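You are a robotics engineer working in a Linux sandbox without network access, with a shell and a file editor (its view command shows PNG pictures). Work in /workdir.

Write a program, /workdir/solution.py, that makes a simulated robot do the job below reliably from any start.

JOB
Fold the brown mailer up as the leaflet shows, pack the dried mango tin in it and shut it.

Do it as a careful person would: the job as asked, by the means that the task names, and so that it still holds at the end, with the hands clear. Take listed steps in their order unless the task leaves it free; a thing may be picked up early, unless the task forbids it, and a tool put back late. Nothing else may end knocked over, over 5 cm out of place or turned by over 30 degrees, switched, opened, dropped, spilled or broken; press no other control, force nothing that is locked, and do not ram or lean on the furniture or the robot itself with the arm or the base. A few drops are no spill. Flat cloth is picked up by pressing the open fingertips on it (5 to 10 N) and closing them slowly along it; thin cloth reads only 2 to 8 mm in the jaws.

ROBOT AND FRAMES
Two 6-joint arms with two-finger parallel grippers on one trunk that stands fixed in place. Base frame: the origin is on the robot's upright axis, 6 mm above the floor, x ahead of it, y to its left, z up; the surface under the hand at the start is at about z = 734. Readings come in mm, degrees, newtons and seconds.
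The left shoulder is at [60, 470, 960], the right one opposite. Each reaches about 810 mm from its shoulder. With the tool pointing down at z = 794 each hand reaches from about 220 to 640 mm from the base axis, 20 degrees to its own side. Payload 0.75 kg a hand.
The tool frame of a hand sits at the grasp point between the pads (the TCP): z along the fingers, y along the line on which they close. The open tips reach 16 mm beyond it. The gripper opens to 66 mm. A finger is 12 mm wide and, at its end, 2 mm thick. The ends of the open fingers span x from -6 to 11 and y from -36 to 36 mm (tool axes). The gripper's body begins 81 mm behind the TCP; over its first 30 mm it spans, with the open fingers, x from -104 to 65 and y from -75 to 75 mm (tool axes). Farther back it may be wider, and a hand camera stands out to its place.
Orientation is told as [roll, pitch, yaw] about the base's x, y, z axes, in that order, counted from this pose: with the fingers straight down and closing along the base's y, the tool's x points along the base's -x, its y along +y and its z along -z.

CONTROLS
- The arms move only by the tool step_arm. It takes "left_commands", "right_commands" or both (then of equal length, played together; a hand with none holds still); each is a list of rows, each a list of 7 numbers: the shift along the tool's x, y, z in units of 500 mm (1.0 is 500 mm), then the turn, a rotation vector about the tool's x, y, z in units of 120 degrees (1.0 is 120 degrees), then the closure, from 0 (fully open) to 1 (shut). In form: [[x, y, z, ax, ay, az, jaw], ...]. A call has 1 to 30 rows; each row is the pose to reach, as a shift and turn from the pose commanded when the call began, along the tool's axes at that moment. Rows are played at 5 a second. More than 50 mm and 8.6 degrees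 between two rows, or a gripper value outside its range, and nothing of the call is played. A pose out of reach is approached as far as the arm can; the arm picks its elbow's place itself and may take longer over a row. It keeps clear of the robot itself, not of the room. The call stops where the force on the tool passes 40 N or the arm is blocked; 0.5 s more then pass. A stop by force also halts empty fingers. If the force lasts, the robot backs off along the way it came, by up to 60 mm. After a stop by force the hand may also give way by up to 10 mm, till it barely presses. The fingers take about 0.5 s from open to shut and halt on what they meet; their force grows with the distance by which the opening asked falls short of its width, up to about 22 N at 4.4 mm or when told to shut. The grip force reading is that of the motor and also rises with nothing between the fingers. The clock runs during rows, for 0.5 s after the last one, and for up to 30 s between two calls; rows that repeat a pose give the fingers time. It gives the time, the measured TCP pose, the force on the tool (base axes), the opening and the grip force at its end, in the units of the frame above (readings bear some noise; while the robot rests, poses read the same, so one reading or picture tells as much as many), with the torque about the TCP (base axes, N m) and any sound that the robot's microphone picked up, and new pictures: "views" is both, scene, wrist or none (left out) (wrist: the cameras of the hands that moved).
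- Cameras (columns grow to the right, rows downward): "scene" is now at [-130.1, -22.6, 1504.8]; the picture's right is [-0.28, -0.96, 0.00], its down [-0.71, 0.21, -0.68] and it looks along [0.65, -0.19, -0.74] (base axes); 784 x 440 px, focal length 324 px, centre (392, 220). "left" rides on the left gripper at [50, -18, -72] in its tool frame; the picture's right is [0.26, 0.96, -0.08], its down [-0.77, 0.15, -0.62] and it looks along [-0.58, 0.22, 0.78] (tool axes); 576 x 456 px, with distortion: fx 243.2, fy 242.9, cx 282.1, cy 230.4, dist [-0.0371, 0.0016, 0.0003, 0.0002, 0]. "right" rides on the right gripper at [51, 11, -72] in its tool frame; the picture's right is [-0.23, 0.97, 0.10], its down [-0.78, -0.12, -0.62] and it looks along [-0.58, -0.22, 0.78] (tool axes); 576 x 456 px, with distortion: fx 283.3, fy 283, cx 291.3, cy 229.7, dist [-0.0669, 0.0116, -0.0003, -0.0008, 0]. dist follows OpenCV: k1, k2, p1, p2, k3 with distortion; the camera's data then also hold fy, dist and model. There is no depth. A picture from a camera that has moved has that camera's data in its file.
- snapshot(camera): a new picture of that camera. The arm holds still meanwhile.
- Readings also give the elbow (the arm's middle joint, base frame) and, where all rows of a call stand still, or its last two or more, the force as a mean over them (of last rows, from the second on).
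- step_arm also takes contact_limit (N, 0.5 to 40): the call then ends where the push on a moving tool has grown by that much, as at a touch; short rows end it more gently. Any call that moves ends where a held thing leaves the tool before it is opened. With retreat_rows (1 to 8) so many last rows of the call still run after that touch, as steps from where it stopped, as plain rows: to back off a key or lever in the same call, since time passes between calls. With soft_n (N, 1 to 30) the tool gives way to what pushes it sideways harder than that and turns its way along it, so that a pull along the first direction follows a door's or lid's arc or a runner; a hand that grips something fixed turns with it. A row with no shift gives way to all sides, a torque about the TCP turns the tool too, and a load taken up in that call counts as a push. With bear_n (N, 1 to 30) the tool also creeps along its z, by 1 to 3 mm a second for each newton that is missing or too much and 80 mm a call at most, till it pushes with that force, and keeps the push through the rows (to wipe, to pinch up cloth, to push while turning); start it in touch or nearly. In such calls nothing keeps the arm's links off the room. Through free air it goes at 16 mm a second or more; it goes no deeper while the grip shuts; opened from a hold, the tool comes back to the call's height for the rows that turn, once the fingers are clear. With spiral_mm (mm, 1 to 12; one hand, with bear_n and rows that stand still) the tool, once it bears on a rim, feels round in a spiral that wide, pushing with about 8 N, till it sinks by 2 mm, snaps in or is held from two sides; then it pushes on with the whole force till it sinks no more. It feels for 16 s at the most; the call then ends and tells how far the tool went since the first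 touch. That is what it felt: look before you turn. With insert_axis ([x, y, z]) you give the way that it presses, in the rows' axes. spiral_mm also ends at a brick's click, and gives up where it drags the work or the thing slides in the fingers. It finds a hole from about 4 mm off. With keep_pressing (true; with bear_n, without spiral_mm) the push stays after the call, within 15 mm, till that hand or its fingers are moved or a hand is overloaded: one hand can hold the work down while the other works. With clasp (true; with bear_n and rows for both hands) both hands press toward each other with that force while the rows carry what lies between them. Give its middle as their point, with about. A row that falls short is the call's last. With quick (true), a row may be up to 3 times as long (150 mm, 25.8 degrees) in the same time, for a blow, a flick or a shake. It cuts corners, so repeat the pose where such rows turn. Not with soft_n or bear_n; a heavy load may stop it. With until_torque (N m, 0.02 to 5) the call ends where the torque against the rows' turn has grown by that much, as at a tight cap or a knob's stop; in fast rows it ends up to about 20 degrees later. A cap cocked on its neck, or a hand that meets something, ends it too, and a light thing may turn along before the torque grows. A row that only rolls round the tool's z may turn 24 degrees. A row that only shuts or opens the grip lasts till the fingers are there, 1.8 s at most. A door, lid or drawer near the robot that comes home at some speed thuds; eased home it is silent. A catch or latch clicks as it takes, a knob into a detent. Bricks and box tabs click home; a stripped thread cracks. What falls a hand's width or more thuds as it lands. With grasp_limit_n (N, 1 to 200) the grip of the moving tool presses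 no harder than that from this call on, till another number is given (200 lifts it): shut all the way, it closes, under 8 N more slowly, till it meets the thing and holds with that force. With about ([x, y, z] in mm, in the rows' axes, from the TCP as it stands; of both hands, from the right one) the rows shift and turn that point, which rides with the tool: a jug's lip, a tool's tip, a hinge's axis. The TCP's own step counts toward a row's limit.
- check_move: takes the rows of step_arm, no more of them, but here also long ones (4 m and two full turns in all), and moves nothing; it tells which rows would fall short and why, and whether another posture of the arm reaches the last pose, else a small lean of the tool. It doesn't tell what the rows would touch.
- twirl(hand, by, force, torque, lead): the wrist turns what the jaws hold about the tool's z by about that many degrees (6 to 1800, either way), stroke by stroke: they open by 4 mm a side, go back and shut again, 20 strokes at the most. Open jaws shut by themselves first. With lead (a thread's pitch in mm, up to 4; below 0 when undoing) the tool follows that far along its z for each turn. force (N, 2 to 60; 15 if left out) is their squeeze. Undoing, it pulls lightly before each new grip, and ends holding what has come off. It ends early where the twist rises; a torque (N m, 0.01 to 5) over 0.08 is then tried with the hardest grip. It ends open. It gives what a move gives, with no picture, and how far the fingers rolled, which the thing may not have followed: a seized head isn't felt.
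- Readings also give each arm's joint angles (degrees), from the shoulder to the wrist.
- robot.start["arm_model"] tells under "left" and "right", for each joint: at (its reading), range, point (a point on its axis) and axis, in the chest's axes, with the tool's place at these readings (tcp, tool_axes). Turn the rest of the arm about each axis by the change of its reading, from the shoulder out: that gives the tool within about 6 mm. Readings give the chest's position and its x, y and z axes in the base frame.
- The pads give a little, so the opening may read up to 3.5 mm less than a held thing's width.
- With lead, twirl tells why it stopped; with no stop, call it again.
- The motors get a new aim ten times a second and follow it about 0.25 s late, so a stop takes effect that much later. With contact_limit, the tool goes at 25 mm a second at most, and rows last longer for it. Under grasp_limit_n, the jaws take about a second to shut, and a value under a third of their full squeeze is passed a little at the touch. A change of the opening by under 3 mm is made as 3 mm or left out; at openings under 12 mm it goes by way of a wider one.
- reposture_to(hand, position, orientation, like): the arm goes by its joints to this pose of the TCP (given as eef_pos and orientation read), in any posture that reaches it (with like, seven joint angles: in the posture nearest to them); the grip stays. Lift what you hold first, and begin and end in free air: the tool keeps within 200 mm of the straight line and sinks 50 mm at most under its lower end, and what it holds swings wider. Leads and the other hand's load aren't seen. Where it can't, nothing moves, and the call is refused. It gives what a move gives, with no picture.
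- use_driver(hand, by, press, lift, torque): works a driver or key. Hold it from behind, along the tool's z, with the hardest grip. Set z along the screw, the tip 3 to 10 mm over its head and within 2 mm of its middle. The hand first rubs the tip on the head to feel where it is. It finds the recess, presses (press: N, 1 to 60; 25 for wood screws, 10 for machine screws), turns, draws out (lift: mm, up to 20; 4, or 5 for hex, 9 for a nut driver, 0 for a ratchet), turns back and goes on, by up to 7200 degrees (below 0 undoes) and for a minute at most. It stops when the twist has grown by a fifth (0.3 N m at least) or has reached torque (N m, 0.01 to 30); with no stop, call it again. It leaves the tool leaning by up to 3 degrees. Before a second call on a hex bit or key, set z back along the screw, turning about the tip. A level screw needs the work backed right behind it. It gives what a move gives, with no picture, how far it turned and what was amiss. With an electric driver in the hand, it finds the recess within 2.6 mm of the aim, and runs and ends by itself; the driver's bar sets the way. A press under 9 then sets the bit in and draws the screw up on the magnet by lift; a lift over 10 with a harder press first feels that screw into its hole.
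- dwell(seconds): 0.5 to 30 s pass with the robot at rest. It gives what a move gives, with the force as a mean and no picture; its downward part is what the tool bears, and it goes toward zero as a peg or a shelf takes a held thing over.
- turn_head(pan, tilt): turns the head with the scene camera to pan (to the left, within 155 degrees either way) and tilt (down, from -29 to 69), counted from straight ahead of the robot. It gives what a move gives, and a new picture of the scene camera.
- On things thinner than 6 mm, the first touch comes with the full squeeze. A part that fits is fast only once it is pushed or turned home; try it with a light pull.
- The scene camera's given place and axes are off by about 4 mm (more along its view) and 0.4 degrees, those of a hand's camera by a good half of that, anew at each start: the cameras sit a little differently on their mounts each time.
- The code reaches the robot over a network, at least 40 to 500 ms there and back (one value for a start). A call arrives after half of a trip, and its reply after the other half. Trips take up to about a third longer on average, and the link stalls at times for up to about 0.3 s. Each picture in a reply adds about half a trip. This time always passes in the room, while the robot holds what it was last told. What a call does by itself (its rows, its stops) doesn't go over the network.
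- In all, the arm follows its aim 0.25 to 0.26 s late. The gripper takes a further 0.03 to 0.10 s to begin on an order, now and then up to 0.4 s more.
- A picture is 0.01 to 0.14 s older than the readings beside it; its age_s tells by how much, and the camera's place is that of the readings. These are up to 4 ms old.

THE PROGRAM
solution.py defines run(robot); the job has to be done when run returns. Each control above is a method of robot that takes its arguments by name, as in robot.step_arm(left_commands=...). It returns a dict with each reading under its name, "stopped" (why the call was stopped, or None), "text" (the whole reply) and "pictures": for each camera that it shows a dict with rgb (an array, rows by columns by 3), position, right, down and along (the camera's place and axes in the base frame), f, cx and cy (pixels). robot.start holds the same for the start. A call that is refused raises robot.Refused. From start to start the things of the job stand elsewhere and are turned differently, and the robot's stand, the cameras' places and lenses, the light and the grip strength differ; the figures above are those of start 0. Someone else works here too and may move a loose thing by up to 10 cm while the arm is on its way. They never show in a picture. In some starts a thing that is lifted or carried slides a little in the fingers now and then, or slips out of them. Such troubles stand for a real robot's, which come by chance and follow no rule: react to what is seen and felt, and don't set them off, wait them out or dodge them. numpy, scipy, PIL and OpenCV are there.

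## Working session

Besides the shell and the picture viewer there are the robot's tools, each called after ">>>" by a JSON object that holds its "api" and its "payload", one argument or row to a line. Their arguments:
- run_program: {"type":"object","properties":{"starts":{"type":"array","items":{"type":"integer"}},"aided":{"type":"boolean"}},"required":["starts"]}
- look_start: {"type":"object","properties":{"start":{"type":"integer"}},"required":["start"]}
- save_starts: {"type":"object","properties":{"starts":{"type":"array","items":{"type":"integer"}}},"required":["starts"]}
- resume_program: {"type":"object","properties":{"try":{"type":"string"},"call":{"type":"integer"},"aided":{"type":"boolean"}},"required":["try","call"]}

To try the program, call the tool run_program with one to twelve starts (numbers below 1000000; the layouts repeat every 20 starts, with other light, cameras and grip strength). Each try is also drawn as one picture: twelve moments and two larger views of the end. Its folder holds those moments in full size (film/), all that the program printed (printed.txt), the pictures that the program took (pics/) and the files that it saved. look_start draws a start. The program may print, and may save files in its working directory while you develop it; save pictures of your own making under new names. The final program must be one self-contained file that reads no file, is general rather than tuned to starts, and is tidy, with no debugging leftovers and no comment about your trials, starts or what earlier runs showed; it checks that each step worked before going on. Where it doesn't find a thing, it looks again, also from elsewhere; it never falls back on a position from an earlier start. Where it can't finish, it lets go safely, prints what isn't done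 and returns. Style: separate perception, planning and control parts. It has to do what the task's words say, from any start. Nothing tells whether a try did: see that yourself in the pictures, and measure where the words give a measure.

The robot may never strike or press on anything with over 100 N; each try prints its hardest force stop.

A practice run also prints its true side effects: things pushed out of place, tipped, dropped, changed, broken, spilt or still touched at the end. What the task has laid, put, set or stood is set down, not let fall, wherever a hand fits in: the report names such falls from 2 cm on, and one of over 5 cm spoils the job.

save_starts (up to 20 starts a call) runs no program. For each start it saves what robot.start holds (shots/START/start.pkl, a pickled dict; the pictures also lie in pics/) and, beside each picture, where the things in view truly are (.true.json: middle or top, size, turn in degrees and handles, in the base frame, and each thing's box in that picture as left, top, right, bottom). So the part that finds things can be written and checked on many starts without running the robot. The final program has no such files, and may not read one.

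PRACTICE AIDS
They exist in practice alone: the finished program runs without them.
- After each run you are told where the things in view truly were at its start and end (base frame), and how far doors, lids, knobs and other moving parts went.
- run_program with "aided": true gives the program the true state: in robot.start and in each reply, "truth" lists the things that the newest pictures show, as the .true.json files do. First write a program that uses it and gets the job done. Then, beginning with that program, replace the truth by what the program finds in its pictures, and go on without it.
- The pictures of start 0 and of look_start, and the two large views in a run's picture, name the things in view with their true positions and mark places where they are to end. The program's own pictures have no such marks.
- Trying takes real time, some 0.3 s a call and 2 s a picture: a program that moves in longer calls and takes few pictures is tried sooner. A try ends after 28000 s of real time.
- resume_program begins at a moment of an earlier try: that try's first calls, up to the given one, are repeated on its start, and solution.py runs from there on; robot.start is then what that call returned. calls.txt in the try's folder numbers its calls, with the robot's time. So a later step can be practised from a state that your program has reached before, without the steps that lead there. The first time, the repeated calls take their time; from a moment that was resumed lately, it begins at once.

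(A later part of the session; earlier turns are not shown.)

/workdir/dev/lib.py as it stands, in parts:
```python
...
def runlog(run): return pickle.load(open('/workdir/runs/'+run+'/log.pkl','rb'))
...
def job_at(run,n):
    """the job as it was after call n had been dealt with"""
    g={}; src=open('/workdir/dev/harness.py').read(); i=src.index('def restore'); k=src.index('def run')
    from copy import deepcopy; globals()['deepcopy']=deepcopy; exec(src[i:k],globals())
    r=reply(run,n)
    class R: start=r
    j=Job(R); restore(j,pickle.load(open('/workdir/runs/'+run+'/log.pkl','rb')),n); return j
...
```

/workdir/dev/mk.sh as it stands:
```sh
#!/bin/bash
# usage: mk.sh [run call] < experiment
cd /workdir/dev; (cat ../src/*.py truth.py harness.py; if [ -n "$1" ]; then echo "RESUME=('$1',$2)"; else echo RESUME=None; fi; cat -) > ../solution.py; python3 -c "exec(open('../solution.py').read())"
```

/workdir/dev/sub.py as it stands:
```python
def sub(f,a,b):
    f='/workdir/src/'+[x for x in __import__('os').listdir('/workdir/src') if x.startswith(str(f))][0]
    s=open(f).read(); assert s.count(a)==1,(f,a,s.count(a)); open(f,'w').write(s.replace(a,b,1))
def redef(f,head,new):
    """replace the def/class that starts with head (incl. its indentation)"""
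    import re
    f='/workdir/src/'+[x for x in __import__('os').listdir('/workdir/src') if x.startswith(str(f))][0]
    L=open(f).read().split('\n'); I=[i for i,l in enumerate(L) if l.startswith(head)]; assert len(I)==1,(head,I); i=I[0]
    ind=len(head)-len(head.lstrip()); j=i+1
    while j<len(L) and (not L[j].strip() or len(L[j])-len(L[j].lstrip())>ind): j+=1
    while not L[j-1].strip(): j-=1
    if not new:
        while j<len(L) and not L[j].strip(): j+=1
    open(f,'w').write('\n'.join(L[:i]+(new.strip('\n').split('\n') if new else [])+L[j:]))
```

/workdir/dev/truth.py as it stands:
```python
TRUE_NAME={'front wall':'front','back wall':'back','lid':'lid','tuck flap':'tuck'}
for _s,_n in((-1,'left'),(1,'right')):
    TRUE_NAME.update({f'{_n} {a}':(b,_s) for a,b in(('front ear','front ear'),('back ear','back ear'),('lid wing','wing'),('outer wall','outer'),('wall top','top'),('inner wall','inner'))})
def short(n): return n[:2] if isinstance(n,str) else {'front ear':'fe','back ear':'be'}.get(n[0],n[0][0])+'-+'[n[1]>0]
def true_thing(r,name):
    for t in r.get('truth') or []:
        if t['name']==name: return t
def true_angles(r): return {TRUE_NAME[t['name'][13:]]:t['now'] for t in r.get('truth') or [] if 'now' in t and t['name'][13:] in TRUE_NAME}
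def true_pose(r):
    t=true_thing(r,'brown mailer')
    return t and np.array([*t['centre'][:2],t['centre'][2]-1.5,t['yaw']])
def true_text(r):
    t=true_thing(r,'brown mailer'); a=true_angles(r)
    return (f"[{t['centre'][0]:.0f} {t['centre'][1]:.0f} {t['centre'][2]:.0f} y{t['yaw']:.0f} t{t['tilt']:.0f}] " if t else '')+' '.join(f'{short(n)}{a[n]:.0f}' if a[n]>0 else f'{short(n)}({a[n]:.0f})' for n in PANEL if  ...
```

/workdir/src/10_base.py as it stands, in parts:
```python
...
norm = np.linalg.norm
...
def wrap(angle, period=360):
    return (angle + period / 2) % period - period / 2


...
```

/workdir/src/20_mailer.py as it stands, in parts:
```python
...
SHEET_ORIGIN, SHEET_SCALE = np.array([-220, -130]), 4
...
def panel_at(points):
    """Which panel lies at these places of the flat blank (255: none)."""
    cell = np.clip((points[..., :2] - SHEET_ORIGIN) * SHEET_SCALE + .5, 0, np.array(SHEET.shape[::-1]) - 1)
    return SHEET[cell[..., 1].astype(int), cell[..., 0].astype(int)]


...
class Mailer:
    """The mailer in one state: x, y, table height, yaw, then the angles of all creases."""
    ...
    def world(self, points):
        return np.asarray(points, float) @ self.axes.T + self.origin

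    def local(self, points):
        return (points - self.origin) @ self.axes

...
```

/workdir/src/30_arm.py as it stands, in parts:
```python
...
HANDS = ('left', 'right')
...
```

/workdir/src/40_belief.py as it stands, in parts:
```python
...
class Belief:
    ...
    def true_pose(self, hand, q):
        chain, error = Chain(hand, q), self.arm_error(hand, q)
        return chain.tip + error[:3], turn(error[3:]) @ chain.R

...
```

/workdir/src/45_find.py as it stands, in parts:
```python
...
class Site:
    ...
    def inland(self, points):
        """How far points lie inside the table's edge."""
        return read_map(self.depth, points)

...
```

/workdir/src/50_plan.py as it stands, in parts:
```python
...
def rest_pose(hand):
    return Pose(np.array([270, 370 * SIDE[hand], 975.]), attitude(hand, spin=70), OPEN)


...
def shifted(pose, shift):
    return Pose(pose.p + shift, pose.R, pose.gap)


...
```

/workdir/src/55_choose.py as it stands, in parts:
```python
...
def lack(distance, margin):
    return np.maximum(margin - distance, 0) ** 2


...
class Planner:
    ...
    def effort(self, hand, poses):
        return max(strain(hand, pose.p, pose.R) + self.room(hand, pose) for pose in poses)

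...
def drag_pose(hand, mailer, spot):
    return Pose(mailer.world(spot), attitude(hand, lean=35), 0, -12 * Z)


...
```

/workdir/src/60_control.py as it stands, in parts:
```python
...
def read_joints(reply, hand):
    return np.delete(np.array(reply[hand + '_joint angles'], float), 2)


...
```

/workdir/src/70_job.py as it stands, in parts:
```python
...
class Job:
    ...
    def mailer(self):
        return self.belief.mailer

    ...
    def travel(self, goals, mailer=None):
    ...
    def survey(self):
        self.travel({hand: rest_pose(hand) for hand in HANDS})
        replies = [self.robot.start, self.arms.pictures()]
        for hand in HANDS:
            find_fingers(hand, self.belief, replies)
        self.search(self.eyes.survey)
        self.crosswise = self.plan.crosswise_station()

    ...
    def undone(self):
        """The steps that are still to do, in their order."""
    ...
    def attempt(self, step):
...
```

```bash
cd /workdir && cp solution.py backup/dev_122.py && cat src/*.py > backup/clean_122.py; for r in 153 154; do grep -v "^ *$" runs/122_start$r/printed.txt | cut -c1-200 | sed -n 4,24p; echo; done; grep -v "^ *$" runs/122_start159/printed.txt | cut -c1-200 | sed -n 4,40p
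```

```text
STEP #19 37s lay the blank straight
#21 42s look q0.90 [354 135 748 y-65]  | [352 132 749 y-65 t0] 
   ! 24 stopped in row 22 (left hand): the force on the tool passed its limit at 44 N (the readings are from after the stop); the commanded pose is now the measured one
Trying to lay the blank straight: the move was stopped in row 22 (left hand): the force on the tool passed its limit at 44 N (the readings are from after the stop); the commanded pose is now the measu
#29 60s look q0.80 [395 -5 748 y-24]  | [393 -8 749 y-24 t0] 
  => [393 -8 749 y-24 t0]  
STEP #29 60s lay the blank straight
#31 68s look q0.87 [394 -5 748 y-24]  | [393 -8 749 y-24 t0] 
   ! 34 stopped in row 13 (left hand): the force on the tool passed its limit at 46 N (the readings are from after the stop); the commanded pose is now the measured one
Trying to lay the blank straight: the move was stopped in row 13 (left hand): the force on the tool passed its limit at 46 N (the readings are from after the stop); the commanded pose is now the measu
#39 84s look q0.81 [419 -37 748 y-14]  | [419 -40 749 y-14 t0] 
  => [419 -40 749 y-14 t0]  
STEP #39 84s lay the blank straight
#41 89s look q0.87 [419 -37 747 y-14]  | [419 -40 749 y-14 t0] 
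#47 102s look q0.79 [414 -55 747 y-6]  | [414 -57 749 y-6 t0] 
  => [414 -57 749 y-6 t0]  
STEP #47 102s lay the blank straight
#49 107s look q0.86 [414 -55 747 y-6]  | [414 -57 749 y-6 t0] 
#55 120s look q0.77 [408 -60 747 y-2]  | [409 -61 749 y-2 t0] 
  => [409 -61 749 y-2 t0]  
STEP #55 120s get the lid off the table

STEP #18 40s lay the blank straight
#20 46s look q0.86 [320 127 746 y-65]  | [317 125 748 y-65 t0] 
   ! 23 stopped in row 24 (left hand): the force on the tool passed its limit at 56 N (the readings are from after the stop); the commanded pose is now the measured one
Trying to lay the blank straight: the move was stopped in row 24 (left hand): the force on the tool passed its limit at 56 N (the readings are from after the stop); the commanded pose is now the measu
#27 64s look q0.90 [398 -30 746 y-16]  | [396 -31 748 y-16 t0] 
  => [396 -31 748 y-16 t0]  
STEP #27 64s lay the blank straight
#29 72s look q0.88 [398 -30 746 y-16]  | [396 -31 748 y-16 t0] 
#35 85s look q0.85 [406 -66 746 y-1]  | [403 -68 748 y-1 t0] 
  => [403 -68 748 y-1 t0]  
STEP #35 85s get the lid off the table
#37 90s look q0.89 [406 -67 746 y-1]  | [403 -68 748 y-1 t0] 
#43 104s look q0.88 [404 -72 747 y-2] li2 | [402 -73 748 y-2 t0] li2
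#45 109s look q0.89 [404 -72 746 y-2] li2 | [402 -73 748 y-2 t0] li2
#51 122s look q0.81 [403 -75 746 y-1] ba7 li4 | [401 -76 748 y-1 t0] ba7 li3
#55 131s look q0.76 [403 -74 746 y-1] ba7 li3 | [401 -76 748 y-1 t0] ba7 li3
  => [401 -76 748 y-1 t0] ba7 li3 
STEP #55 131s crease the tuck
#57 140s look q0.76 [403 -74 746 y-1] ba7 li3 | [401 -76 748 y-1 t0] ba7 li3
#64 158s look q0.78 [405 -73 746 y-1] ba8 li3 tu66 | [403 -74 748 y-1 t0] ba7 li4 tu65
  => [403 -74 748 y-1 t0] ba7 li4 tu65 

STEP #17 43s lay the blank straight
#19 49s look q0.71 [382 20 747 y-120]  | [380 24 746 y-120 t0] 
#25 62s look q0.77 [413 -49 747 y-66]  | [411 -44 746 y-65 t0] 
  => [411 -44 746 y-65 t0]  
STEP #25 62s lay the blank straight
#27 68s look q0.79 [413 -49 747 y-66]  | [411 -44 746 y-65 t0] 
#33 82s look q0.87 [492 -87 747 y-36]  | [490 -82 746 y-36 t0] 
  => [490 -82 746 y-36 t0]  
STEP #33 82s lay the blank straight
#35 91s look q0.86 [492 -87 747 y-36]  | [490 -82 746 y-36 t0] 
#41 104s look q0.85 [448 -96 746 y-12]  | [447 -93 746 y-12 t0] 
  => [447 -93 746 y-12 t0]  
STEP #41 104s lay the blank straight
#43 110s look q0.88 [448 -96 746 y-12]  | [447 -93 746 y-12 t0] 
#49 123s look q0.79 [442 -86 746 y-5]  | [442 -83 746 y-5 t0] 
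  => [442 -83 746 y-5 t0]  
STEP #49 123s lay the blank straight
#51 129s look q0.83 [442 -86 746 y-5]  | [442 -83 746 y-5 t0] 
#58 144s look q0.76 [437 -85 746 y-0]  | [437 -82 746 y0 t0] 
  => [437 -82 746 y0 t0]  
STEP #58 144s get the lid off the table
#60 149s look q0.76 [437 -85 746 y-0]  | [437 -82 746 y0 t0] 
#66 164s look q0.84 [439 -86 746 y-1] li5 | [439 -84 746 y-1 t0] li7
#68 170s look q0.82 [439 -86 746 y-1] li5 | [439 -83 746 y-1 t0] li7
   ! 72 stopped in row 3 (right hand): the force on the tool passed its limit at 40 N (the readings are from after the stop); the commanded pose is now the measured one
Trying to get the lid off the table: the move was stopped in row 3 (right hand): the force on the tool passed its limit at 40 N (the readings are from after the stop); the commanded pose is now the me
#77 185s look q0.77 [439 -87 746 y-1] li9 | [439 -84 746 y-1 t0] li11
  => [439 -84 746 y-1 t0] li11 
STEP #77 185s crease the tuck
#80 196s look q0.83 [439 -87 746 y-1] li9 | [439 -84 746 y-1 t0] li11
#87 216s look q0.79 [441 -85 745 y-1] li6 tu70 | [442 -83 746 y-1 t0] li8 tu69
  => [442 -83 746 y-1 t0] li8 tu69 
STEP #87 216s raise the front and back walls
#90 226s look q0.81 [441 -86 746 y-1] li5 tu70 | [442 -83 746 y-1 t0] li8 tu69
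#97 247s look q0.73 [441 -86 746 y-1] fr100 li5 tu70 | [441 -82 746 y-1 t0] fr141 li7 fe-(-12) fe+(-12)
#102 272s look q0.84 [442 -88 746 y-2] fr141 ba104 li11 tu70 fe-(-14) fe+(-12) | [442 -84 746 y-2 t0] fr143 ba104 li13 tu68 fe-(-14) fe+(-14)
#107 286s look q0.82 [447 -92 746 y-2] fr90 ba81 li(-14) tu54 fe-(-14) be-(-9) fe+(-14) be+(-8) | [447 -89 746 y-2 t0] fr88 ba81 li(-14) tu52 fe-(-14) be-(-10) fe+(-14) be+(-10)
```

```bash
cd /workdir && cat src/55_choose.py
```

```text
# ======================================================================================
# Planning: choosing among poses and places.  A cost of 0 is roomy; one of 100 is tight.
# ======================================================================================
BLANK_MIDDLE, LID_MIDDLE = 55 * Y, 165 * Y
WORK_X, TIN_CLEAR_OF_DECK = 390., DECK_EDGE + 78
NO_POINTS = np.zeros((0, 3))
RAISED_FIRST = MOVED_BY[EDGE_PANEL, PANEL['front']] | MOVED_BY[EDGE_PANEL, PANEL['back']]


def lack(distance, margin):
    return np.maximum(margin - distance, 0) ** 2


def squared(mailer):
    """The mailer midway between the arms, at the nearest quarter turn."""
    yaw = mailer.yaw - wrap(mailer.yaw, 90)
    return mailer.placed(WORK_X, -65 * cos(yaw), yaw)


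def remoteness(mailer, goal):
    miss = np.r_[(mailer.world(BLANK_MIDDLE) - goal.world(BLANK_MIDDLE))[:2], wrap(mailer.yaw - goal.yaw)]
    return norm(miss / [25, 15, 4]) ** 2


def thinned(points, spacing=10):
    return points[np.unique(np.round(points / spacing), axis=0, return_index=True)[1]]


def body(hand, pose):
    return hand_points(hand, round(pose.gap)) @ pose.R.T + pose.p


def strain(hand, p, R):
    """The cost of nearing the joints' limits, a straight wrist or a straight arm."""
    q, spare = solve_joints(hand, p, R)
    room = np.minimum(q - JOINT_LOW, JOINT_HIGH - q)
    return lack(room * [1, 2, 1, .5, 1, 1], 15).sum(-1) + lack(abs(q[..., 4]), 18) + lack(spare, 15)


def crowding(hand, pose, points, margin, fingers=True):
    """The cost of a hand's nearing these points."""
    points = (points - pose.p) @ pose.R
    points = points[(abs(points - [-20, 0, -125]) < np.add([88, 76, 125], margin)).all(1)]
    boxes = hand_boxes(hand, round(pose.gap))[0 if fingers else 8:]
    nearest = box_distance(points, boxes).min(initial=margin)
    return lack(nearest, margin) + 20 * lack(nearest, 6)


def slid(mailer, shift, yaw):
    """The mailer shifted, and turned about the middle of its blank."""
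    turned = mailer.placed(0, 0, mailer.yaw + yaw)
    return mailer.placed(*(mailer.world(BLANK_MIDDLE) + shift - turned.world(BLANK_MIDDLE))[:2], turned.yaw)


class Planner:
    def __init__(self, belief):
        self.belief = belief

    def tin_points(self, place=None):
        place = self.belief.tin if place is None else place
        if place is None:
            return NO_POINTS
        return on_table(place, self.belief.x[2], grid(np.linspace(-.5, .5, 7), [-.5, 0, .5], [0, .5, 1]) * TIN)

    def room(self, hand, pose):
        """The cost of a hand's nearing the table, the robot's deck or the leaflet."""
        points, height, site = body(hand, pose), self.belief.x[2], self.belief.site
        cost = lack(points[32:, 2].min() - height, 12) + lack(box_distance(points, DECK).min(), 20)
        return cost + (lack(site.from_leaflet(points, height).min(), 25) if site else 0)

    def effort(self, hand, poses):
        return max(strain(hand, pose.p, pose.R) + self.room(hand, pose) for pose in poses)

    def footing(self, mailer):
        """The cost of the mailer's nearing the leaflet or the table's edge."""
        site, rim = self.belief.site, mailer.locate(EDGE_PANEL[::4], EDGE_POINT[::4])
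        inland = site.inland(rim)
        return (lack(site.from_leaflet(rim, mailer.origin[2]).min(), 20) + lack(inland, 20).mean() / 20
                + lack(inland[EDGE_PANEL[::4] == 0].min(), 20) / 10)

    def route(self, hand, start, goal, obstacles):
        """Poses between which the arm can swing by its joints from start to goal."""
        lifts = np.multiply([(0, 0, 0), (0, 0, 45), (0, 70, 20), (0, 20, 100), (-45, 0, 85), (0, 100, 160)], [1, SIDE[hand], 1])
        stops = [shifted(pose, lift) for pose in (start, goal) for lift in lifts]

        @lru_cache(maxsize=None)
        def leg(first, second):
            a, b, total = stops[first], stops[second], 0
            (qa, _), (qb, _) = solve_joints(hand, a.p, a.R), solve_joints(hand, b.p, b.R)
            for share in np.linspace(0, 1, int(norm(b.p - a.p) / 15 + norm(qb - qa) / 15) + 2)[1:-1]:
                chain = Chain(hand, qa + (qb - qa) * share)
                pose = Pose(chain.tip, chain.R, a.gap + (b.gap - a.gap) * share)
                total += (self.room(hand, pose) + crowding(hand, pose, obstacles, 20) + 1
                          + lack(body(hand, pose)[:, 2].min() - self.belief.x[2], 12))
            return total + strain(hand, b.p, b.R) / 10 * (first != second)

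        last = len(lifts)
        way = min(([0, i, last + k, last] for i, k in product(range(last), repeat=2)),
                  key=lambda way: sum(map(leg, way, way[1:])) + 3 * len(set(way)))
        return [stops[k] for k in dict.fromkeys(way)][1:]

    def detour(self, hand, start, goal):
        """A low path for the tin, in the mailer's frame, that keeps off the tray, the leaflet and the deck."""
        mailer, middle = self.belief.mailer, blend(start, goal, .5)
        card = thinned(mailer.surface(), 15)
        card = card[card[:, 2] > mailer.origin[2] + 12]

        def cost(way):
            poses = [blend(a, b, share) for a, b in zip(way, way[1:]) for share in (.2, .5, .8)] + way[1:2]
            tips = np.array([pose.p for pose in poses])
            gaps = (self.belief.site.from_leaflet(tips, mailer.origin[2]), tips[:, 0] - DECK_EDGE,
                    norm(tips[:, None, :2] - card[:, :2], axis=-1).min(1, initial=80))
            return sum(self.effort(hand, [pose]) for pose in poses) + lack(np.array(gaps), 80).sum() + norm(way[1].p - middle.p) / 5

        shifts = grid(*[np.arange(-120, 121, 30)] * 2, [0])
        return [in_mailer(pose, mailer) for pose in min(([start, shifted(middle, shift), goal] for shift in shifts), key=cost)]

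    def holder(self, hand, spots, states, other_poses):
        """How to press on one of these spots, clear of the other hand and of the card as it moves."""
        mailer = states[0]
        other = thinned(np.vstack([body(OTHER[hand], in_world(pose, mailer)) for pose in other_poses]))
        card = thinned(np.vstack([state.surface() for state in states] + [self.tin_points()]))
        card = card[card[:, 2] > mailer.origin[2] + 10]

        def cost(pose):
            pose = in_world(pose, mailer)
            return (self.effort(hand, [pose, shifted(pose, HOVER * Z)]) + crowding(hand, pose, other, 30) / 4
                    + crowding(hand, pose, card, 16) / 2)

        options = [Pose(np.r_[spot, CARD + 1], attitude(hand, -mailer.yaw, lean, back), 0, -HOLD * Z)
                   for spot, lean, back in product(spots, (40, 30, 20, 10, 0), (0, 15))]
        return min(options, key=cost)

    def turning_place(self, goal):
        """The blank's state at the place nearest to goal where it has room to turn to the goal's yaw."""
        yaws = wrap(self.belief.mailer.yaw - goal.yaw) * np.linspace(0, 1, 9)

        def cost(shift):
            return norm(shift) / 3 + max(map(self.footing, [goal] + [slid(goal, shift, yaw) for yaw in yaws]))

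        return slid(goal, min(grid(np.arange(-75, 151, 25), np.arange(-150, 151, 25), [0]), key=cost), 0)

    def drag(self, goal):
        """The next stroke that slides the flat blank toward goal: a spot for each hand, and the blank's states."""
        mailer, goal = self.belief.mailer, self.turning_place(goal)
        shift, yaw = goal.world(BLANK_MIDDLE) - mailer.world(BLANK_MIDDLE), wrap(goal.yaw - mailer.yaw)
        spots = np.vstack([grid([-60, 0, 60], [-84, -30, 30, 83, 135, 195], [CARD + 1]),
                           grid([-112, 112], [-81, -30, 30, 81], [CARD + 1]), grid([-98, 98], [165], [CARD + 1])])
        apart, options = norm(spots[:, None] - spots, axis=-1), []
        soles = np.array([norm(PANELS[k].outline - spot[:2], axis=1).mean() for k, spot in zip(panel_at(spots), spots)])
        slip = ((soles[:, None] + soles) / (apart + 1)) ** 2
        for share, angle in product((1, .5, 0), {np.clip(yaw, -most, most) for most in (65, 45, 25, 0)}):
            states = [slid(mailer, shift * share * t, angle * t) for t in np.linspace(0, 1, 13)]
            lagging = [slid(mailer, shift * share * t, angle * t / 2) for t in (.25, .5, .75, 1)]
            cost = max(map(self.footing, states + lagging)) - share * norm(shift) - 2.5 * abs(angle)
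            single = {hand: np.array([self.effort(hand, [drag_pose(hand, state, spot) for state in states[::6]])
                                      + sum(lack(self.belief.site.inland(state.world(spot)), 35) for state in states[::4])
                                      for spot in spots]) for hand in HANDS}
            y = np.array([state.world(spots)[:, 1] for state in states])
            pairs = (single['left'][:, None] + single['right'] + lack((y[:, :, None] - y[:, None]).min(0), 80)
                     + lack(apart, 170) / 50 + slip * (abs(angle) + 10) * 2)
            left, right = np.unravel_index(pairs.argmin(), pairs.shape)
            options.append((cost + pairs.min(), {'left': spots[left], 'right': spots[right]}, states))
            for hand in HANDS if angle == 0 else ():
                alone = single[hand] + norm(spots - BLANK_MIDDLE, axis=1) / 20
                options.append((cost + alone.min() + 30, {hand: spots[alone.argmin()]}, states))
        return min((option for option in options if norm(option[2][-1].state - mailer.state) > 1),
                   key=lambda option: option[0])[1:]

    def cramp(self, mailer, trials, tin, enough=np.inf):
        """The cost of taking the trial poses where the mailer lies, summed till it is enough."""
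        rim = mailer.locate(EDGE_PANEL, EDGE_POINT)
        cost = (remoteness(mailer, squared(mailer)) + self.footing(mailer) + lack(rim[RAISED_FIRST, 0].min() - DECK_EDGE, 25)
                + lack(norm(rim[::4, None] - tin, axis=-1).min(initial=25), 25))
        if mailer['back'] < 40:
            cost += lack(self.belief.site.inland(mailer.world(LID_MIDDLE)), 30) + lack(abs(self.overhang(mailer)), 38)
        for hand, pose in trials:
            if cost < enough:
                pose = in_world(pose, mailer)
                cost += (self.effort(hand, [shifted(pose, dx * X) for dx in (-8, 8)]) + crowding(hand, pose, tin, 25)) / 3
        return cost

    def overhang(self, mailer):
        """How far the end of the flat lid lies beyond the table's edge."""
        return -self.belief.site.inland(mailer.world(272 * Y))

    def station(self, mailer, trials, tin=NO_POINTS, least=np.inf):
        """The cost and the state of the mailer's best place for these trials; no state if none costs under least."""
        home, best = squared(mailer), None
        for yaw in (0, -8, 8, -16, 16, -24, 24):
            poses = trials(slid(home, 0, yaw))
            for shift in sorted(grid(np.arange(-90, 121, 15), np.arange(-120, 121, 20), [0]), key=norm):
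                state = slid(home, shift, yaw)
                if remoteness(state, home) < least and (cost := self.cramp(state, poses, tin, least)) < least:
                    least, best = cost, state
        return least, best

    def crosswise_station(self):
        """Where the flat blank should lie: with its lid toward one arm and its front toward the other."""
        mailer = self.belief.mailer
        options = [self.station(mailer.placed(0, 0, yaw), crosswise_trials) for yaw in (0, 180)]
        return min(options, key=lambda option: option[0] + abs(wrap(option[1].yaw - mailer.yaw)) / 3)[1]

    def lengthwise_stations(self):
        """Where the tray will lie, with its front toward the robot, for each of the later steps; with their trials."""
        tray = self.belief.mailer.bent(WALLS_UP).placed(0, 0, -90)
        steps = [partial(ear_trials, ear) for ear in EARS] + [partial(*pair) for pair in product((side_trials, wing_trials), (-1, 1))]
        return [(self.station(tray, trials)[1], trials) for trials in steps + [lid_trials]]

    def roomier_station(self, trials):
        """A place for the tray that is clearly better for these trials than where it lies, or None."""
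        mailer, tin = self.belief.mailer, self.tin_points()
        state = self.station(mailer, trials, tin, self.cramp(mailer, trials(mailer), tin) - 30)[1]
        return state if state and remoteness(mailer, state) > .5 else None

    def tin_grips(self, places):
        """The ways of holding the tin at each of these places in turn, cheapest first: cost, hand, poses."""
        options = []
        for hand, flip, lean in product(HANDS, (0, 180), (-20, 0, 10, 20, 30)):
            poses = [tin_grip(hand, place + flip * Z, self.belief.x[2], lean) for place in places]
            rolls = [solve_joints(hand, pose.p, pose.R)[0][5] for pose in poses]
            cost = self.effort(hand, poses + [shifted(pose, 70 * Z) for pose in poses])
            options.append((cost + abs(lean) / 5 + np.abs(rolls).max() / 30 + lack(-np.ptp(rolls), -150), hand, flip, lean))
        return min(options)

    def packing_grip(self, pose):
        """The hand and its grip, in the mailer's frame, for a tin that is to go from this pose to the middle of the tray."""
        mailer = self.belief.mailer
        card = thinned(mailer.surface())

        def cost(option):
            hand, grip = option
            poses = [in_world(step, mailer) for step in (grip, stray_grip(grip, pose))]
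            return self.effort(hand, poses) + sum(crowding(hand, step, card, 15, False) + 20 * step.R[2, 2] for step in poses)

        return min(((hand, tray_grip(hand, mailer, flip, lean)) for hand, flip, lean in product(HANDS, (0, 180), range(-30, 31, 10))),
                   key=cost)

    def parking(self, stations):
        """A place for the tin, out of the way of the work at these stations and handy for packing; None if it is there."""
        site, tin, height = self.belief.site, self.belief.tin, self.belief.x[2]
        states = [self.belief.mailer] + [state for state, _ in stations]
        box = states[-1].place
        busy = [slid(a, (b.world(BLANK_MIDDLE) - a.world(BLANK_MIDDLE)) * t, wrap(b.yaw - a.yaw) * r).surface()
                for a, b in zip(states[:2], states[1:]) for t, r in grid(np.linspace(0, 1, 4), np.linspace(0, 1, 7))]
        for state, trials in stations:
            busy += [state.surface()] + [body(hand, in_world(pose, state)) for hand, pose in trials(state)]
        busy = thinned(np.vstack(busy), 25)
        busy = busy[busy[:, 2] < height + 70]

        def hindrance(place):
            near = box_distance((busy - np.r_[place[:2], height]) @ about(Z, place[2]), TIN_BOX).min()
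            return lack(near, 40) / 4 + lack(site.from_leaflet(tin_corners(place, height), height).min(), 30)

        def handling(place):
            return min(self.tin_grips([place, box + flip * Z])[0] for flip in (0, 180))

        least, best = hindrance(tin) + handling(tin) - 50, None
        places = grid(np.arange(TIN_CLEAR_OF_DECK, 620, 25), np.arange(-500, 501, 25), tin[2] + np.arange(-90, 90, 22.5))
        stretch = np.min([np.maximum(norm((places - at)[:, :2], axis=1), norm((tin - at)[:2])) for at in SHOULDER.values()], 0)
        places = places[(site.inland(places) > 40) & (norm((places - box)[:, :2], axis=1) > 220) & (stretch <= max(stretch.min(), 650))]
        costs = np.array([hindrance(place) + lack(site.inland(tin_corners(place, height)).min(), 45) / 4
                          + norm((place - tin) / [25, 25, 15]) for place in places])
        for k in np.argsort(costs)[:150]:
            if costs[k] < least and (cost := costs[k] + handling(places[k]) + self.tin_grips([tin, places[k]])[0]) < least:
                least, best = cost, places[k]
        return best


def drag_pose(hand, mailer, spot):
    return Pose(mailer.world(spot), attitude(hand, lean=35), 0, -12 * Z)


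def crosswise_trials(mailer):
    """The farthest poses that creasing the tuck and raising the walls ask for."""
    front, back = hand_at(mailer, -Y), hand_at(mailer, Y)
    return [(back, spatula(back, Y, 280 * Y)), (back, overfold_path(back, Hinge(FLAT, 'back', 24))[-1]),
            (front, spatula(front, -Y, -125 * Y)), (front, overfold_path(front, Hinge(FLAT, 'front', 24))[-1]),
            (back, spatula(back, Y, 276 * Y, lean=18)), (front, Pose(LID_MIDDLE, attitude(front, -mailer.yaw, 40)))]


def ear_trials(ear, mailer):
    hand = hand_at(mailer, ear[1] * X)
    return [(hand, pose) for pose in ear_path(hand, mailer, ear)[1:-1:4]]


def side_trials(side, mailer):
    hand = hand_at(mailer, side * X)
    return [(hand, loosen_path(hand, side)[0]), (hand, rolling_paths(hand, side)[3][-1]), (hand, seat_path(hand, side)[0]),
            (OTHER[hand], clamp_path(OTHER[hand], mailer, -side)[3]), (OTHER[hand], wall_pinch(OTHER[hand], mailer, 10))]


def wing_trials(side, mailer):
    hand = hand_at(mailer, side * X)
    return [(hand, pose) for pose in wing_path(hand, mailer, side)[0][::13]] + [(OTHER[hand], prop_path(OTHER[hand], -side)[0])]


def lid_trials(mailer):
    hand = 'left' if mailer.origin[1] > 0 else 'right'
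    return [(hand, pose) for pose in shutting_path(hand, mailer)[::3] + pressing_path(hand)[-1:]]


def drag_paths(spots, states):
    """Each hand presses on its spot, pulls along against the table's friction and keeps the blank taut."""
    paths, middle = {}, np.mean(list(spots.values()), 0)
    for hand, spot in spots.items():
        paths[hand] = [drag_pose(hand, b, spot)._replace(
            push=4 * unit(b.world(spot) - a.world(spot)) + b.axes @ unit(spot - middle) * 1.5 - 12 * Z)
            for a, b in zip(states, states[1:])]
    return paths
```

```bash
cd /workdir && cat > dev/t23.py <<'E'
exec(open('/workdir/dev/lib.py').read())
for run,n in (('122_start153',24),('122_start153',34),('122_start154',23)):
    L=runlog(run); j=job_at(run,n-1); m=j.mailer
    for k in (n-1,n):
        r=L[k]
        for h in HANDS:
            p,R=j.belief.true_pose(h,read_joints(r,h))
            print(run[4:],k,h,p.round(),m.local(p).round() if k<n else '',read_joints(r,h).round(),np.round(r[h+'_wrist_force']),np.round(r[h+'_torque'],1))
    print(len(L[n]['call'][1]['left_commands']))
E
python3 dev/t23.py; grep -l "lay the blank straight: the move" runs/11[3-9]*/printed.txt runs/12*/printed.txt
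```

```text
start153 23 left [462. 294. 750.] [-97. 166.   4.] [  8.  36. 108.  54.  44. -33.] [ 3. -2. 14.] [-0.2 -0.   0.1]
start153 23 right [331.   0. 750.] [112. -78.   4.] [52. 40. 97. 59. 26.  3.] [ 2.  5. 13.] [ 0.2 -0.1 -0.2]
start153 24 left [330. 149. 750.]  [ 37.  29. 124.  81.  27. -37.] [ 2. -1.  1.] [-0.1  0.1 -0. ]
start153 24 right [ 496. -142.  747.]  [25. 47. 84. 49. 45. -7.] [ 8.  2. -1.] [0.  0.  0.1]
24
start153 33 left [374. 188. 750.] [-97. 168.   4.] [ 28.  30. 120.  72.  31. -35.] [ 2. -3. 11.] [-0.2  0.   0.1]
start153 33 right [ 465. -122.  750.] [112. -78.   3.] [29. 44. 90. 52. 41. -8.] [ 0.  1. 15.] [ 0.2 -0.1 -0.1]
start153 34 left [318. 120. 749.]  [ 42.  30. 122.  82.  24. -32.] [ 2. -2.  0.] [-0.1  0.   0. ]
start153 34 right [ 515. -142.  750.]  [24. 49. 78. 47. 48. -5.] [6. 2. 2.] [0.  0.1 0.1]
13
start154 22 left [431. 284. 750.] [-96. 166.   5.] [ 10.  33. 115.  57.  42. -39.] [-1.  2. 20.] [-0.2  0.2 -0.1]
start154 22 right [293.  -7. 749.] [110. -80.   4.] [ 55.  37. 105.  70.  21. -10.] [ 1.  5. 13.] [0.1 0.2 0.1]
start154 23 left [320. 117. 749.]  [ 43.  30. 122.  83.  24. -35.] [ 1. -0.  2.] [ 0.1 -0.1  0. ]
start154 23 right [ 514. -143.  750.]  [ 24.  49.  80.  48.  47. -10.] [7. 2. 2.] [0.  0.2 0.1]
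24
runs/117_start137/printed.txt
runs/122_start153/printed.txt
runs/122_start154/printed.txt
```

```bash
cd /workdir && grep -n "def panel_at" -B22 -A8 src/20_mailer.py | sed -n 1,40p; cat > dev/drags.py <<'E'
exec(open('/workdir/dev/lib.py').read())
for run in sorted(os.listdir('runs'))[-int(sys.argv[1]):]:
    try: L=runlog(run)
    except Exception: continue
    T=open(f'runs/{run}/printed.txt').read(); o=''
    for n in map(int,re.findall(r'STEP #(\d+) \d+s lay the blank',T)):
        looks=[k for k in range(n+1,n+25) if k in L and len(L[k]['pics'])==3]
        a,b=looks[:2]; m0=Mailer(L[a+1]['state'][0]['x']); m1=Mailer(L[b]['state'][0]['x']); j=job_at(run,a+1)
        def tip(k,h): return j.belief.true_pose(h,read_joints(L[k],h))[0]
        k=max(range(a+2,b),key=lambda k:sum(norm((tip(k,h)-tip(k-1,h)))*(tip(k,h)[2]<m0.origin[2]+12)*(tip(k-1,h)[2]<m0.origin[2]+12) for h in HANDS))
        o+=f' | {wrap(m1.yaw-m0.yaw):.0f}'
        for h in HANDS:
            if tip(k,h)[2]<m0.origin[2]+12:
                p,q=m0.local(tip(k-1,h)),m1.local(tip(k,h))
                o+=f' ({p[0]:.0f},{p[1]:.0f}){norm((q-p)[:2]):.0f}'+'OFF'*int(panel_at(q[None])[0]<0)
        o+='STOP'*bool(L[k]['stopped'])
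    print(run[9:],o)
E
python3 dev/drags.py 12
```

```text
36-                 (('inner', s), ('top', s), 150.7, s * X, mirrored(mirrored(inner, 1, -1) + inner, s))]
37-    index = {row[0]: k for k, row in enumerate(rows)}
38-    return index, [Panel(index.get(parent), out * reach + Z * CARD / 2, out, np.array(outline, float))
39-                   for _, parent, reach, out, outline in rows]
40-
41-
42-PANEL, PANELS = cut_pattern()
43-N_MAILER = 3 + len(PANELS)
44-SLOTS = [np.array(mirrored(rectangle(81.2, 85.8, 18.2, 42), su, sv)[::-1]) for su in (-1, 1) for sv in (-1, 1)]
45-SHEET_ORIGIN, SHEET_SCALE = np.array([-220, -130]), 4
46-
47-
48-def draw_sheet():
49-    sheet = np.full((420 * SHEET_SCALE, 440 * SHEET_SCALE), 255, np.uint8)
50-    for k, outline in [(k, panel.outline) for k, panel in enumerate(PANELS)] + [(255, slot) for slot in SLOTS]:
51-        cv2.fillPoly(sheet, [np.int32(np.round((outline - SHEET_ORIGIN) * SHEET_SCALE))], k)
52-    return sheet
53-
54-
55-SHEET = draw_sheet()
56-
57-
58:def panel_at(points):
59-    """Which panel lies at these places of the flat blank (255: none)."""
60-    cell = np.clip((points[..., :2] - SHEET_ORIGIN) * SHEET_SCALE + .5, 0, np.array(SHEET.shape[::-1]) - 1)
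61-    return SHEET[cell[..., 1].astype(int), cell[..., 0].astype(int)]
62-
63-
64-def sample_edges(spacing=5):
65-    """Points along all outlines: their panel, their place on the blank and their outward normal."""
66-    rows = []
137  | 44 (-113,80)26 (110,80)53 | 39 (-97,165)19 (112,82)8 | 34 (-58,196)14 (111,-82)11 | 3 (-61,195)5 (114,-78)5
150  | -44 (-112,-80)11 (96,165)15
151  | 36 (-98,167)109 (-1,-82)25 | 26 (2,196)30 (-1,-83)26 | 6 (100,164)6 (0,-81)8
152  | -0 (0,30)22 | 21 (111,-81)22 (-99,164)3
153  | 41 (-97,166)57 (112,-78)36STOP | 10 (-97,168)55 (112,-78)6STOP | 8 (-96,167)46 (112,-77)2 | 3 (-98,167)18 (114,-78)2
154  | 50 (-96,166)49 (110,-80)32STOP | 14 (-98,166)4 (108,-84)11
155  | 0 (-97,164)2 (114,-78)23 | 12 (-95,165)10 (113,-78)2
156  | 57 (-96,167)16 (114,-79)15
158  | -46 (63,134)8 (-110,-81)28
159  | 55 (-113,84)21 (111,82)16 | 30 (-97,169)143 (-1,-83)17 | 23 (-110,81)51 (1,-84)15 | 8 (-110,79)8 (1,-83)1 | 5 (101,165)5 (-110,-80)4
160  | -43 (100,162)7 (3,-85)30
161  | 24 (-115,-83)12 (60,192)44 | 3 (-114,-80)6 (-98,164)3
```

```bash
cd /workdir && python3 - <<'E'
exec(open('/workdir/dev/sub.py').read())
sub(55,"""            single = {hand: np.array([self.effort(hand, [drag_pose(hand, state, spot) for state in states[::6]])
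                                      + sum(lack(self.belief.site.inland(state.world(spot)), 35) for state in states[::4])
                                      for spot in spots]) for hand in HANDS}
            y = np.array([state.world(spots)[:, 1] for state in states])
""","""            tracks = np.array([state.world(spots) for state in states])
            skids_off = panel_at(spots + .35 * (mailer.local(tracks) - spots)) == NO_PANEL
            risk = 5 * skids_off.sum(0) + lack(self.belief.site.inland(tracks[::4]), 35).sum(0)
            single = {hand: risk + [self.effort(hand, [drag_pose(hand, state, spot) for state in states[::6]]) for spot in spots]
                      for hand in HANDS}
            y = tracks[..., 1]
""")
sub(20,"SHEET_ORIGIN, SHEET_SCALE = np.array([-220, -130]), 4","SHEET_ORIGIN, SHEET_SCALE, NO_PANEL = np.array([-220, -130]), 4, 255")
sub(20,"440 * SHEET_SCALE), 255, np.uint8)","440 * SHEET_SCALE), NO_PANEL, np.uint8)")
sub(20,"[(255, slot)","[(NO_PANEL, slot)")
sub(20," of the flat blank (255: none)."," of the flat blank.")
E
grep -n "255" src/*.py; sed -i "s/\[0\]<0)/[0]==255)/" dev/drags.py; dev/mk.sh <<'E'
def main(j):
    j.survey()
    for _ in range(10):
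        s=next(j.undone())
        if 'tin' not in s.name and 'blank' not in s.name: break
        j.attempt(s)
    j.travel({hand: shifted(rest_pose(hand),100*Z) for hand in HANDS})
    j.robot.turn_head(pan=150,tilt=-25)
E
```

```text
src/20_mailer.py:45:SHEET_ORIGIN, SHEET_SCALE, NO_PANEL = np.array([-220, -130]), 4, 255
src/20_mailer.py:77:    points = points[panel_at(points) < 255]
src/45_find.py:86:        shape = panel_at(points) < 255
src/45_find.py:218:        blank = panel_at(mailer.local(map_points(height))) < 255
```

>>> {"api": "run_program", "payload": {
  "starts": [151,153,154,159],
  "aided": true
}}

```text
start 151: the program ran to its end; ended at 123 s after 43 calls; force stops 0; side effects: none; picture: runs/123_start151/film.png
truly, at the start (base frame, mm): brown mailer middle [382.0, 106.0, 733.0], turned -70.0 degrees; dried mango tin middle [350.0, -115.0, 748.0], turned 145.0 degrees; brown mailer inside top [386.0, 108.0, 734.0], turned -70.0 degrees; brown mailer left back ear middle [420.0, 240.0, 733.0], turned to 0.0 degrees (shut 90.0, open 0.0); brown mailer left outer wall middle [341.0, 216.0, 733.0], turned to -0.0 degrees (shut 90.0, open 0.0); brown mailer left wall top middle [331.0, 244.0, 733.0], turned to 0.0 degrees (shut 90.0, open 0.0); brown mailer left lid wing middle [503.0, 256.0, 733.0], turned to 0.0 degrees (shut 90.0, open 0.0); brown mailer left inner wall middle [320.0, 272.0, 733.0], turned to 0.0 degrees (shut 90.0, open 0.0); brown mailer back wall middle [460.0, 135.0, 733.0], turned to -0.0 degrees (shut 90.0, open 0.0); brown mailer lid middle [536.0, 163.0, 733.0], turned to -0.0 degrees (shut 90.0, open 0.0); brown mailer left front ear middle [266.0, 183.0, 733.0], turned to -0.0 degrees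 (shut 90.0, open 0.0); brown mailer front wall middle [304.0, 77.0, 733.0], turned to 0.0 degrees (shut 90.0, open 0.0); brown mailer tuck flap middle [609.0, 190.0, 733.0], turned to -0.0 degrees (shut 90.0, open 0.0); brown mailer right back ear middle [498.0, 29.0, 733.0], turned to 0.0 degrees (shut 90.0, open 0.0); brown mailer right lid wing middle [572.0, 71.0, 733.0], turned to 0.0 degrees (shut 90.0, open 0.0); brown mailer right outer wall middle [423.0, -4.0, 733.0], turned to -0.0 degrees (shut 90.0, open 0.0)
truly, at the end (base frame, mm): brown mailer middle [372.0, -62.0, 733.0], turned -1.0 degrees; dried mango tin middle [504.0, -381.0, 748.0], turned 169.0 degrees; brown mailer inside top [372.0, -58.0, 734.0], turned -1.0 degrees; brown mailer tuck flap middle [378.0, 180.0, 733.0], turned to 0.0 degrees (shut 90.0, open 0.0); brown mailer left front ear middle [258.0, -141.0, 733.0], turned to 0.1 degrees (shut 90.0, open 0.0); brown mailer front wall middle [370.0, -145.0, 733.0], turned to 0.0 degrees (shut 90.0, open 0.0); brown mailer left lid wing middle [278.0, 106.0, 733.0], turned to 0.0 degrees (shut 90.0, open 0.0)
truly, parts that move: brown mailer left back ear turns from 90 (shut) to 0 (open) degrees: 0 at the start, 0 to 0 on the way, 0 at the end; brown mailer left outer wall turns from 90 (shut) to 0 (open) degrees: -0 at the start, -0 to -0 on the way, 0 at the end; brown mailer left wall top turns from 90 (shut) to 0 (open) degrees: 0 at the start, 0 to 0.2 on the way, 0.2 at the end; brown mailer left lid wing turns from 90 (shut) to 0 (open) degrees: 0 at the start, 0 to 0 on the way, 0 at the end; brown mailer left inner wall turns from 90 (shut) to 0 (open) degrees: 0 at the start, 0 to 0 on the way, -0 at the end; brown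 mailer back wall turns from 90 (shut) to 0 (open) degrees: -0 at the start, -0 to -0 on the way, -0 at the end; brown mailer lid turns from 90 (shut) to 0 (open) degrees: -0 at the start, -0 to -0 on the way, 0 at the end; brown mailer left front ear turns from 90 (shut) to 0 (open) degrees: -0 at the start, -0 to 0.1 on the way, 0.1 at the end

start 153: the program ran to its end; ended at 103 s after 45 calls; force stops 1, the hardest at 47 N; side effects: none; picture: runs/123_start153/film.png
truly, at the start (base frame, mm): brown mailer middle [352.0, 132.0, 749.0], turned -65.0 degrees; dried mango tin middle [464.0, -266.0, 764.0], turned 21.0 degrees; brown mailer inside top [356.0, 134.0, 750.0], turned -65.0 degrees; brown mailer right front ear middle [325.0, -4.0, 749.0], turned to -0.0 degrees (shut 90.0, open 0.0); brown mailer left back ear middle [379.0, 269.0, 749.0], turned to 0.0 degrees (shut 90.0, open 0.0); brown mailer left outer wall middle [302.0, 239.0, 749.0], turned to -0.0 degrees (shut 90.0, open 0.0); brown mailer back wall middle [427.0, 168.0, 749.0], turned to -0.0 degrees (shut 90.0, open 0.0); brown mailer left wall top middle [290.0, 266.0, 749.0], turned to 0.0 degrees (shut 90.0, open 0.0); brown mailer left inner wall middle [277.0, 293.0, 749.0], turned to 0.0 degrees (shut 90.0, open 0.0); brown mailer right wall top middle [414.0, -1.0, 749.0], turned to 0.0 degrees (shut 90.0, open 0.0); brown mailer right inner wall middle [427.0, -28.0, 749.0], turned to 0.0 degrees (shut 90.0, open 0.0); brown mailer right outer wall middle [402.0, 26.0, 749.0], turned to -0.0 degrees (shut 90.0, open 0.0); brown mailer left lid wing middle [460.0, 292.0, 749.0], turned to 0.0 degrees (shut 90.0, open 0.0); brown mailer left front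 ear middle [231.0, 199.0, 749.0], turned to -0.0 degrees (shut 90.0, open 0.0); brown mailer front wall middle [277.0, 97.0, 749.0], turned to 0.0 degrees (shut 90.0, open 0.0); brown mailer lid middle [501.0, 202.0, 749.0], turned to -0.0 degrees (shut 90.0, open 0.0)
truly, at the end (base frame, mm): brown mailer middle [405.0, -67.0, 749.0], turned -2.0 degrees; dried mango tin middle [528.0, -353.0, 764.0], turned 22.0 degrees; brown mailer inside top [405.0, -63.0, 750.0], turned -2.0 degrees; brown mailer left front ear middle [290.0, -145.0, 749.0], turned to 0.1 degrees (shut 90.0, open 0.0); brown mailer tuck flap middle [413.0, 175.0, 749.0], turned to 0.0 degrees (shut 90.0, open 0.0); brown mailer front wall middle [402.0, -150.0, 749.0], turned to -0.0 degrees (shut 90.0, open 0.0); brown mailer left lid wing middle [312.0, 102.0, 749.0], turned to -0.0 degrees (shut 90.0, open 0.0)
truly, parts that move: brown mailer right front ear turns from 90 (shut) to 0 (open) degrees: -0 at the start, -0 to -0 on the way, -0 at the end; brown mailer left back ear turns from 90 (shut) to 0 (open) degrees: 0 at the start, 0 to 0.1 on the way, 0.1 at the end; brown mailer left outer wall turns from 90 (shut) to 0 (open) degrees: -0 at the start, -0 to -0 on the way, 0 at the end; brown mailer back wall turns from 90 (shut) to 0 (open) degrees: -0 at the start, -0 to -0 on the way, -0 at the end; brown mailer left wall top turns from 90 (shut) to 0 (open) degrees: 0 at the start, 0 to 0 on the way, 0 at the end; brown mailer left inner wall turns from 90 (shut) to 0 (open) degrees: 0 at the start, 0 to 0 on the way, 0 at the end; brown mailer right wall top turns from 90 (shut) to 0 (open) degrees: 0 at the start, 0 to 0 on the way, 0 at the end; brown mailer right inner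 wall turns from 90 (shut) to 0 (open) degrees: 0 at the start, 0 to 0 on the way, 0 at the end

start 154: the program ran to its end; ended at 85 s after 35 calls; force stops 0; side effects: none; picture: runs/123_start154/film.png
truly, at the start (base frame, mm): brown mailer middle [317.0, 125.0, 748.0], turned -65.0 degrees; dried mango tin middle [522.0, -57.0, 763.0], turned 14.0 degrees; brown mailer inside top [320.0, 127.0, 749.0], turned -65.0 degrees; brown mailer left back ear middle [344.0, 261.0, 748.0], turned to 0.0 degrees (shut 90.0, open 0.0); brown mailer left outer wall middle [268.0, 232.0, 748.0], turned to -0.0 degrees (shut 90.0, open 0.0); brown mailer left wall top middle [255.0, 259.0, 748.0], turned to 0.0 degrees (shut 90.0, open 0.0); brown mailer left inner wall middle [243.0, 286.0, 748.0], turned to 0.0 degrees (shut 90.0, open 0.0); brown mailer left lid wing middle [426.0, 284.0, 748.0], turned to 0.0 degrees (shut 90.0, open 0.0); brown mailer back wall middle [392.0, 160.0, 748.0], turned to -0.0 degrees (shut 90.0, open 0.0); brown mailer lid middle [466.0, 193.0, 748.0], turned to -0.0 degrees (shut 90.0, open 0.0); brown mailer right front ear middle [289.0, -11.0, 748.0], turned to -0.0 degrees (shut 90.0, open 0.0); brown mailer front wall middle [241.0, 91.0, 748.0], turned to 0.0 degrees (shut 90.0, open 0.0); brown mailer right wall top middle [378.0, -9.0, 748.0], turned to 0.0 degrees (shut 90.0, open 0.0); brown mailer right inner wall middle [390.0, -36.0, 748.0], turned to 0.0 degrees (shut 90.0, open 0.0); brown mailer right outer wall middle [365.0, 18.0, 748.0], turned to -0.0 degrees (shut 90.0, open 0.0); brown mailer tuck flap middle [537.0, 226.0, 748.0], turned to -0.0 degrees (shut 90.0, open 0.0)
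truly, at the end (base frame, mm): brown mailer middle [407.0, -66.0, 748.0], turned -1.0 degrees; dried mango tin middle [604.0, -300.0, 763.0], turned 13.0 degrees; brown mailer inside top [407.0, -62.0, 749.0], turned -1.0 degrees; brown mailer left front ear middle [293.0, -145.0, 748.0], turned to 0.0 degrees (shut 90.0, open 0.0); brown mailer tuck flap middle [411.0, 176.0, 748.0], turned to 0.0 degrees (shut 90.0, open 0.0); brown mailer front wall middle [405.0, -149.0, 748.0], turned to 0.0 degrees (shut 90.0, open 0.0); brown mailer left lid wing middle [311.0, 102.0, 748.0], turned to -0.0 degrees (shut 90.0, open 0.0)
truly, parts that move: brown mailer left back ear turns from 90 (shut) to 0 (open) degrees: 0 at the start, 0 to 0.1 on the way, 0.1 at the end; brown mailer left outer wall turns from 90 (shut) to 0 (open) degrees: -0 at the start, -0 to -0 on the way, 0 at the end; brown mailer left wall top turns from 90 (shut) to 0 (open) degrees: 0 at the start, 0 to 0 on the way, 0 at the end; brown mailer left inner wall turns from 90 (shut) to 0 (open) degrees: 0 at the start, 0 to 0 on the way, 0 at the end; brown mailer left lid wing turns from 90 (shut) to 0 (open) degrees: 0 at the start, -0.1 to 0 on the way, -0 at the end; brown mailer back wall turns from 90 (shut) to 0 (open) degrees: -0 at the start, -0 to -0 on the way, -0 at the end; brown mailer lid turns from 90 (shut) to 0 (open) degrees: -0 at the start, -0 to 0.1 on the way, 0 at the end; brown mailer right front ear turns from 90 (shut) to 0 (open) degrees: -0 at the start, -0 to -0 on the way, -0 at the end

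start 159: the program ran to its end; ended at 127 s after 51 calls; force stops 0; side effects: none; picture: runs/123_start159/film.png
truly, at the start (base frame, mm): brown mailer middle [380.0, 24.0, 746.0], turned -120.0 degrees; dried mango tin middle [444.0, -235.0, 761.0], turned 61.0 degrees; brown mailer inside top [384.0, 22.0, 747.0], turned -120.0 degrees; brown mailer right inner wall middle [292.0, -130.0, 746.0], turned to 0.0 degrees (shut 90.0, open 0.0); brown mailer right wall top middle [307.0, -104.0, 746.0], turned to 0.0 degrees (shut 90.0, open 0.0); brown mailer right outer wall middle [322.0, -78.0, 746.0], turned to -0.0 degrees (shut 90.0, open 0.0); brown mailer right back ear middle [395.0, -114.0, 746.0], turned to 0.0 degrees (shut 90.0, open 0.0); brown mailer right front ear middle [254.0, -33.0, 746.0], turned to -0.0 degrees (shut 90.0, open 0.0); brown mailer right lid wing middle [475.0, -145.0, 746.0], turned to 0.0 degrees (shut 90.0, open 0.0); brown mailer front wall middle [309.0, 65.0, 746.0], turned to -0.0 degrees (shut 90.0, open 0.0); brown mailer back wall middle [453.0, -18.0, 746.0], turned to -0.0 degrees (shut 90.0, open 0.0); brown mailer left front ear middle [366.0, 162.0, 746.0], turned to -0.0 degrees (shut 90.0, open 0.0); brown mailer lid middle [523.0, -58.0, 746.0], turned to -0.0 degrees (shut 90.0, open 0.0); brown mailer left outer wall middle [439.0, 125.0, 746.0], turned to -0.0 degrees (shut 90.0, open 0.0); brown mailer left wall top middle [454.0, 151.0, 746.0], turned to 0.0 degrees (shut 90.0, open 0.0); brown mailer left inner wall middle [469.0, 177.0, 746.0], turned to 0.0 degrees (shut 90.0, open 0.0)
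truly, at the end (base frame, mm): brown mailer middle [436.0, -81.0, 746.0], turned 0.0 degrees; dried mango tin middle [533.0, -372.0, 761.0], turned 37.0 degrees; brown mailer inside top [436.0, -77.0, 747.0], turned 0.0 degrees; brown mailer left front ear middle [325.0, -164.0, 746.0], turned to -0.0 degrees (shut 90.0, open 0.0); brown mailer front wall middle [437.0, -164.0, 746.0], turned to 0.0 degrees (shut 90.0, open 0.0); brown mailer tuck flap middle [435.0, 161.0, 746.0], turned to 0.0 degrees (shut 90.0, open 0.0); brown mailer left inner wall middle [260.0, -83.0, 746.0], turned to 0.0 degrees (shut 90.0, open 0.0); brown mailer left wall top middle [289.0, -82.0, 746.0], turned to 0.4 degrees (shut 90.0, open 0.0)
truly, parts that move: brown mailer right inner wall turns from 90 (shut) to 0 (open) degrees: 0 at the start, 0 to 0 on the way, -0 at the end; brown mailer right wall top turns from 90 (shut) to 0 (open) degrees: 0 at the start, 0 to 0.2 on the way, 0.2 at the end; brown mailer right outer wall turns from 90 (shut) to 0 (open) degrees: -0 at the start, -0 to -0 on the way, 0 at the end; brown mailer right back ear turns from 90 (shut) to 0 (open) degrees: 0 at the start, 0 to 0.1 on the way, 0.1 at the end; brown mailer right front ear turns from 90 (shut) to 0 (open) degrees: -0 at the start, -0 to -0 on the way, 0 at the end; brown mailer right lid wing turns from 90 (shut) to 0 (open) degrees: 0 at the start, 0 to 0 on the way, -0 at the end; brown mailer front wall turns from 90 (shut) to 0 (open) degrees: -0 at the start, -0 to -0 on the way, 0 at the end; brown mailer back wall turns from 90 (shut) to 0 (open) degrees: -0 at the start, -0 to -0 on the way, -0 at the end
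```

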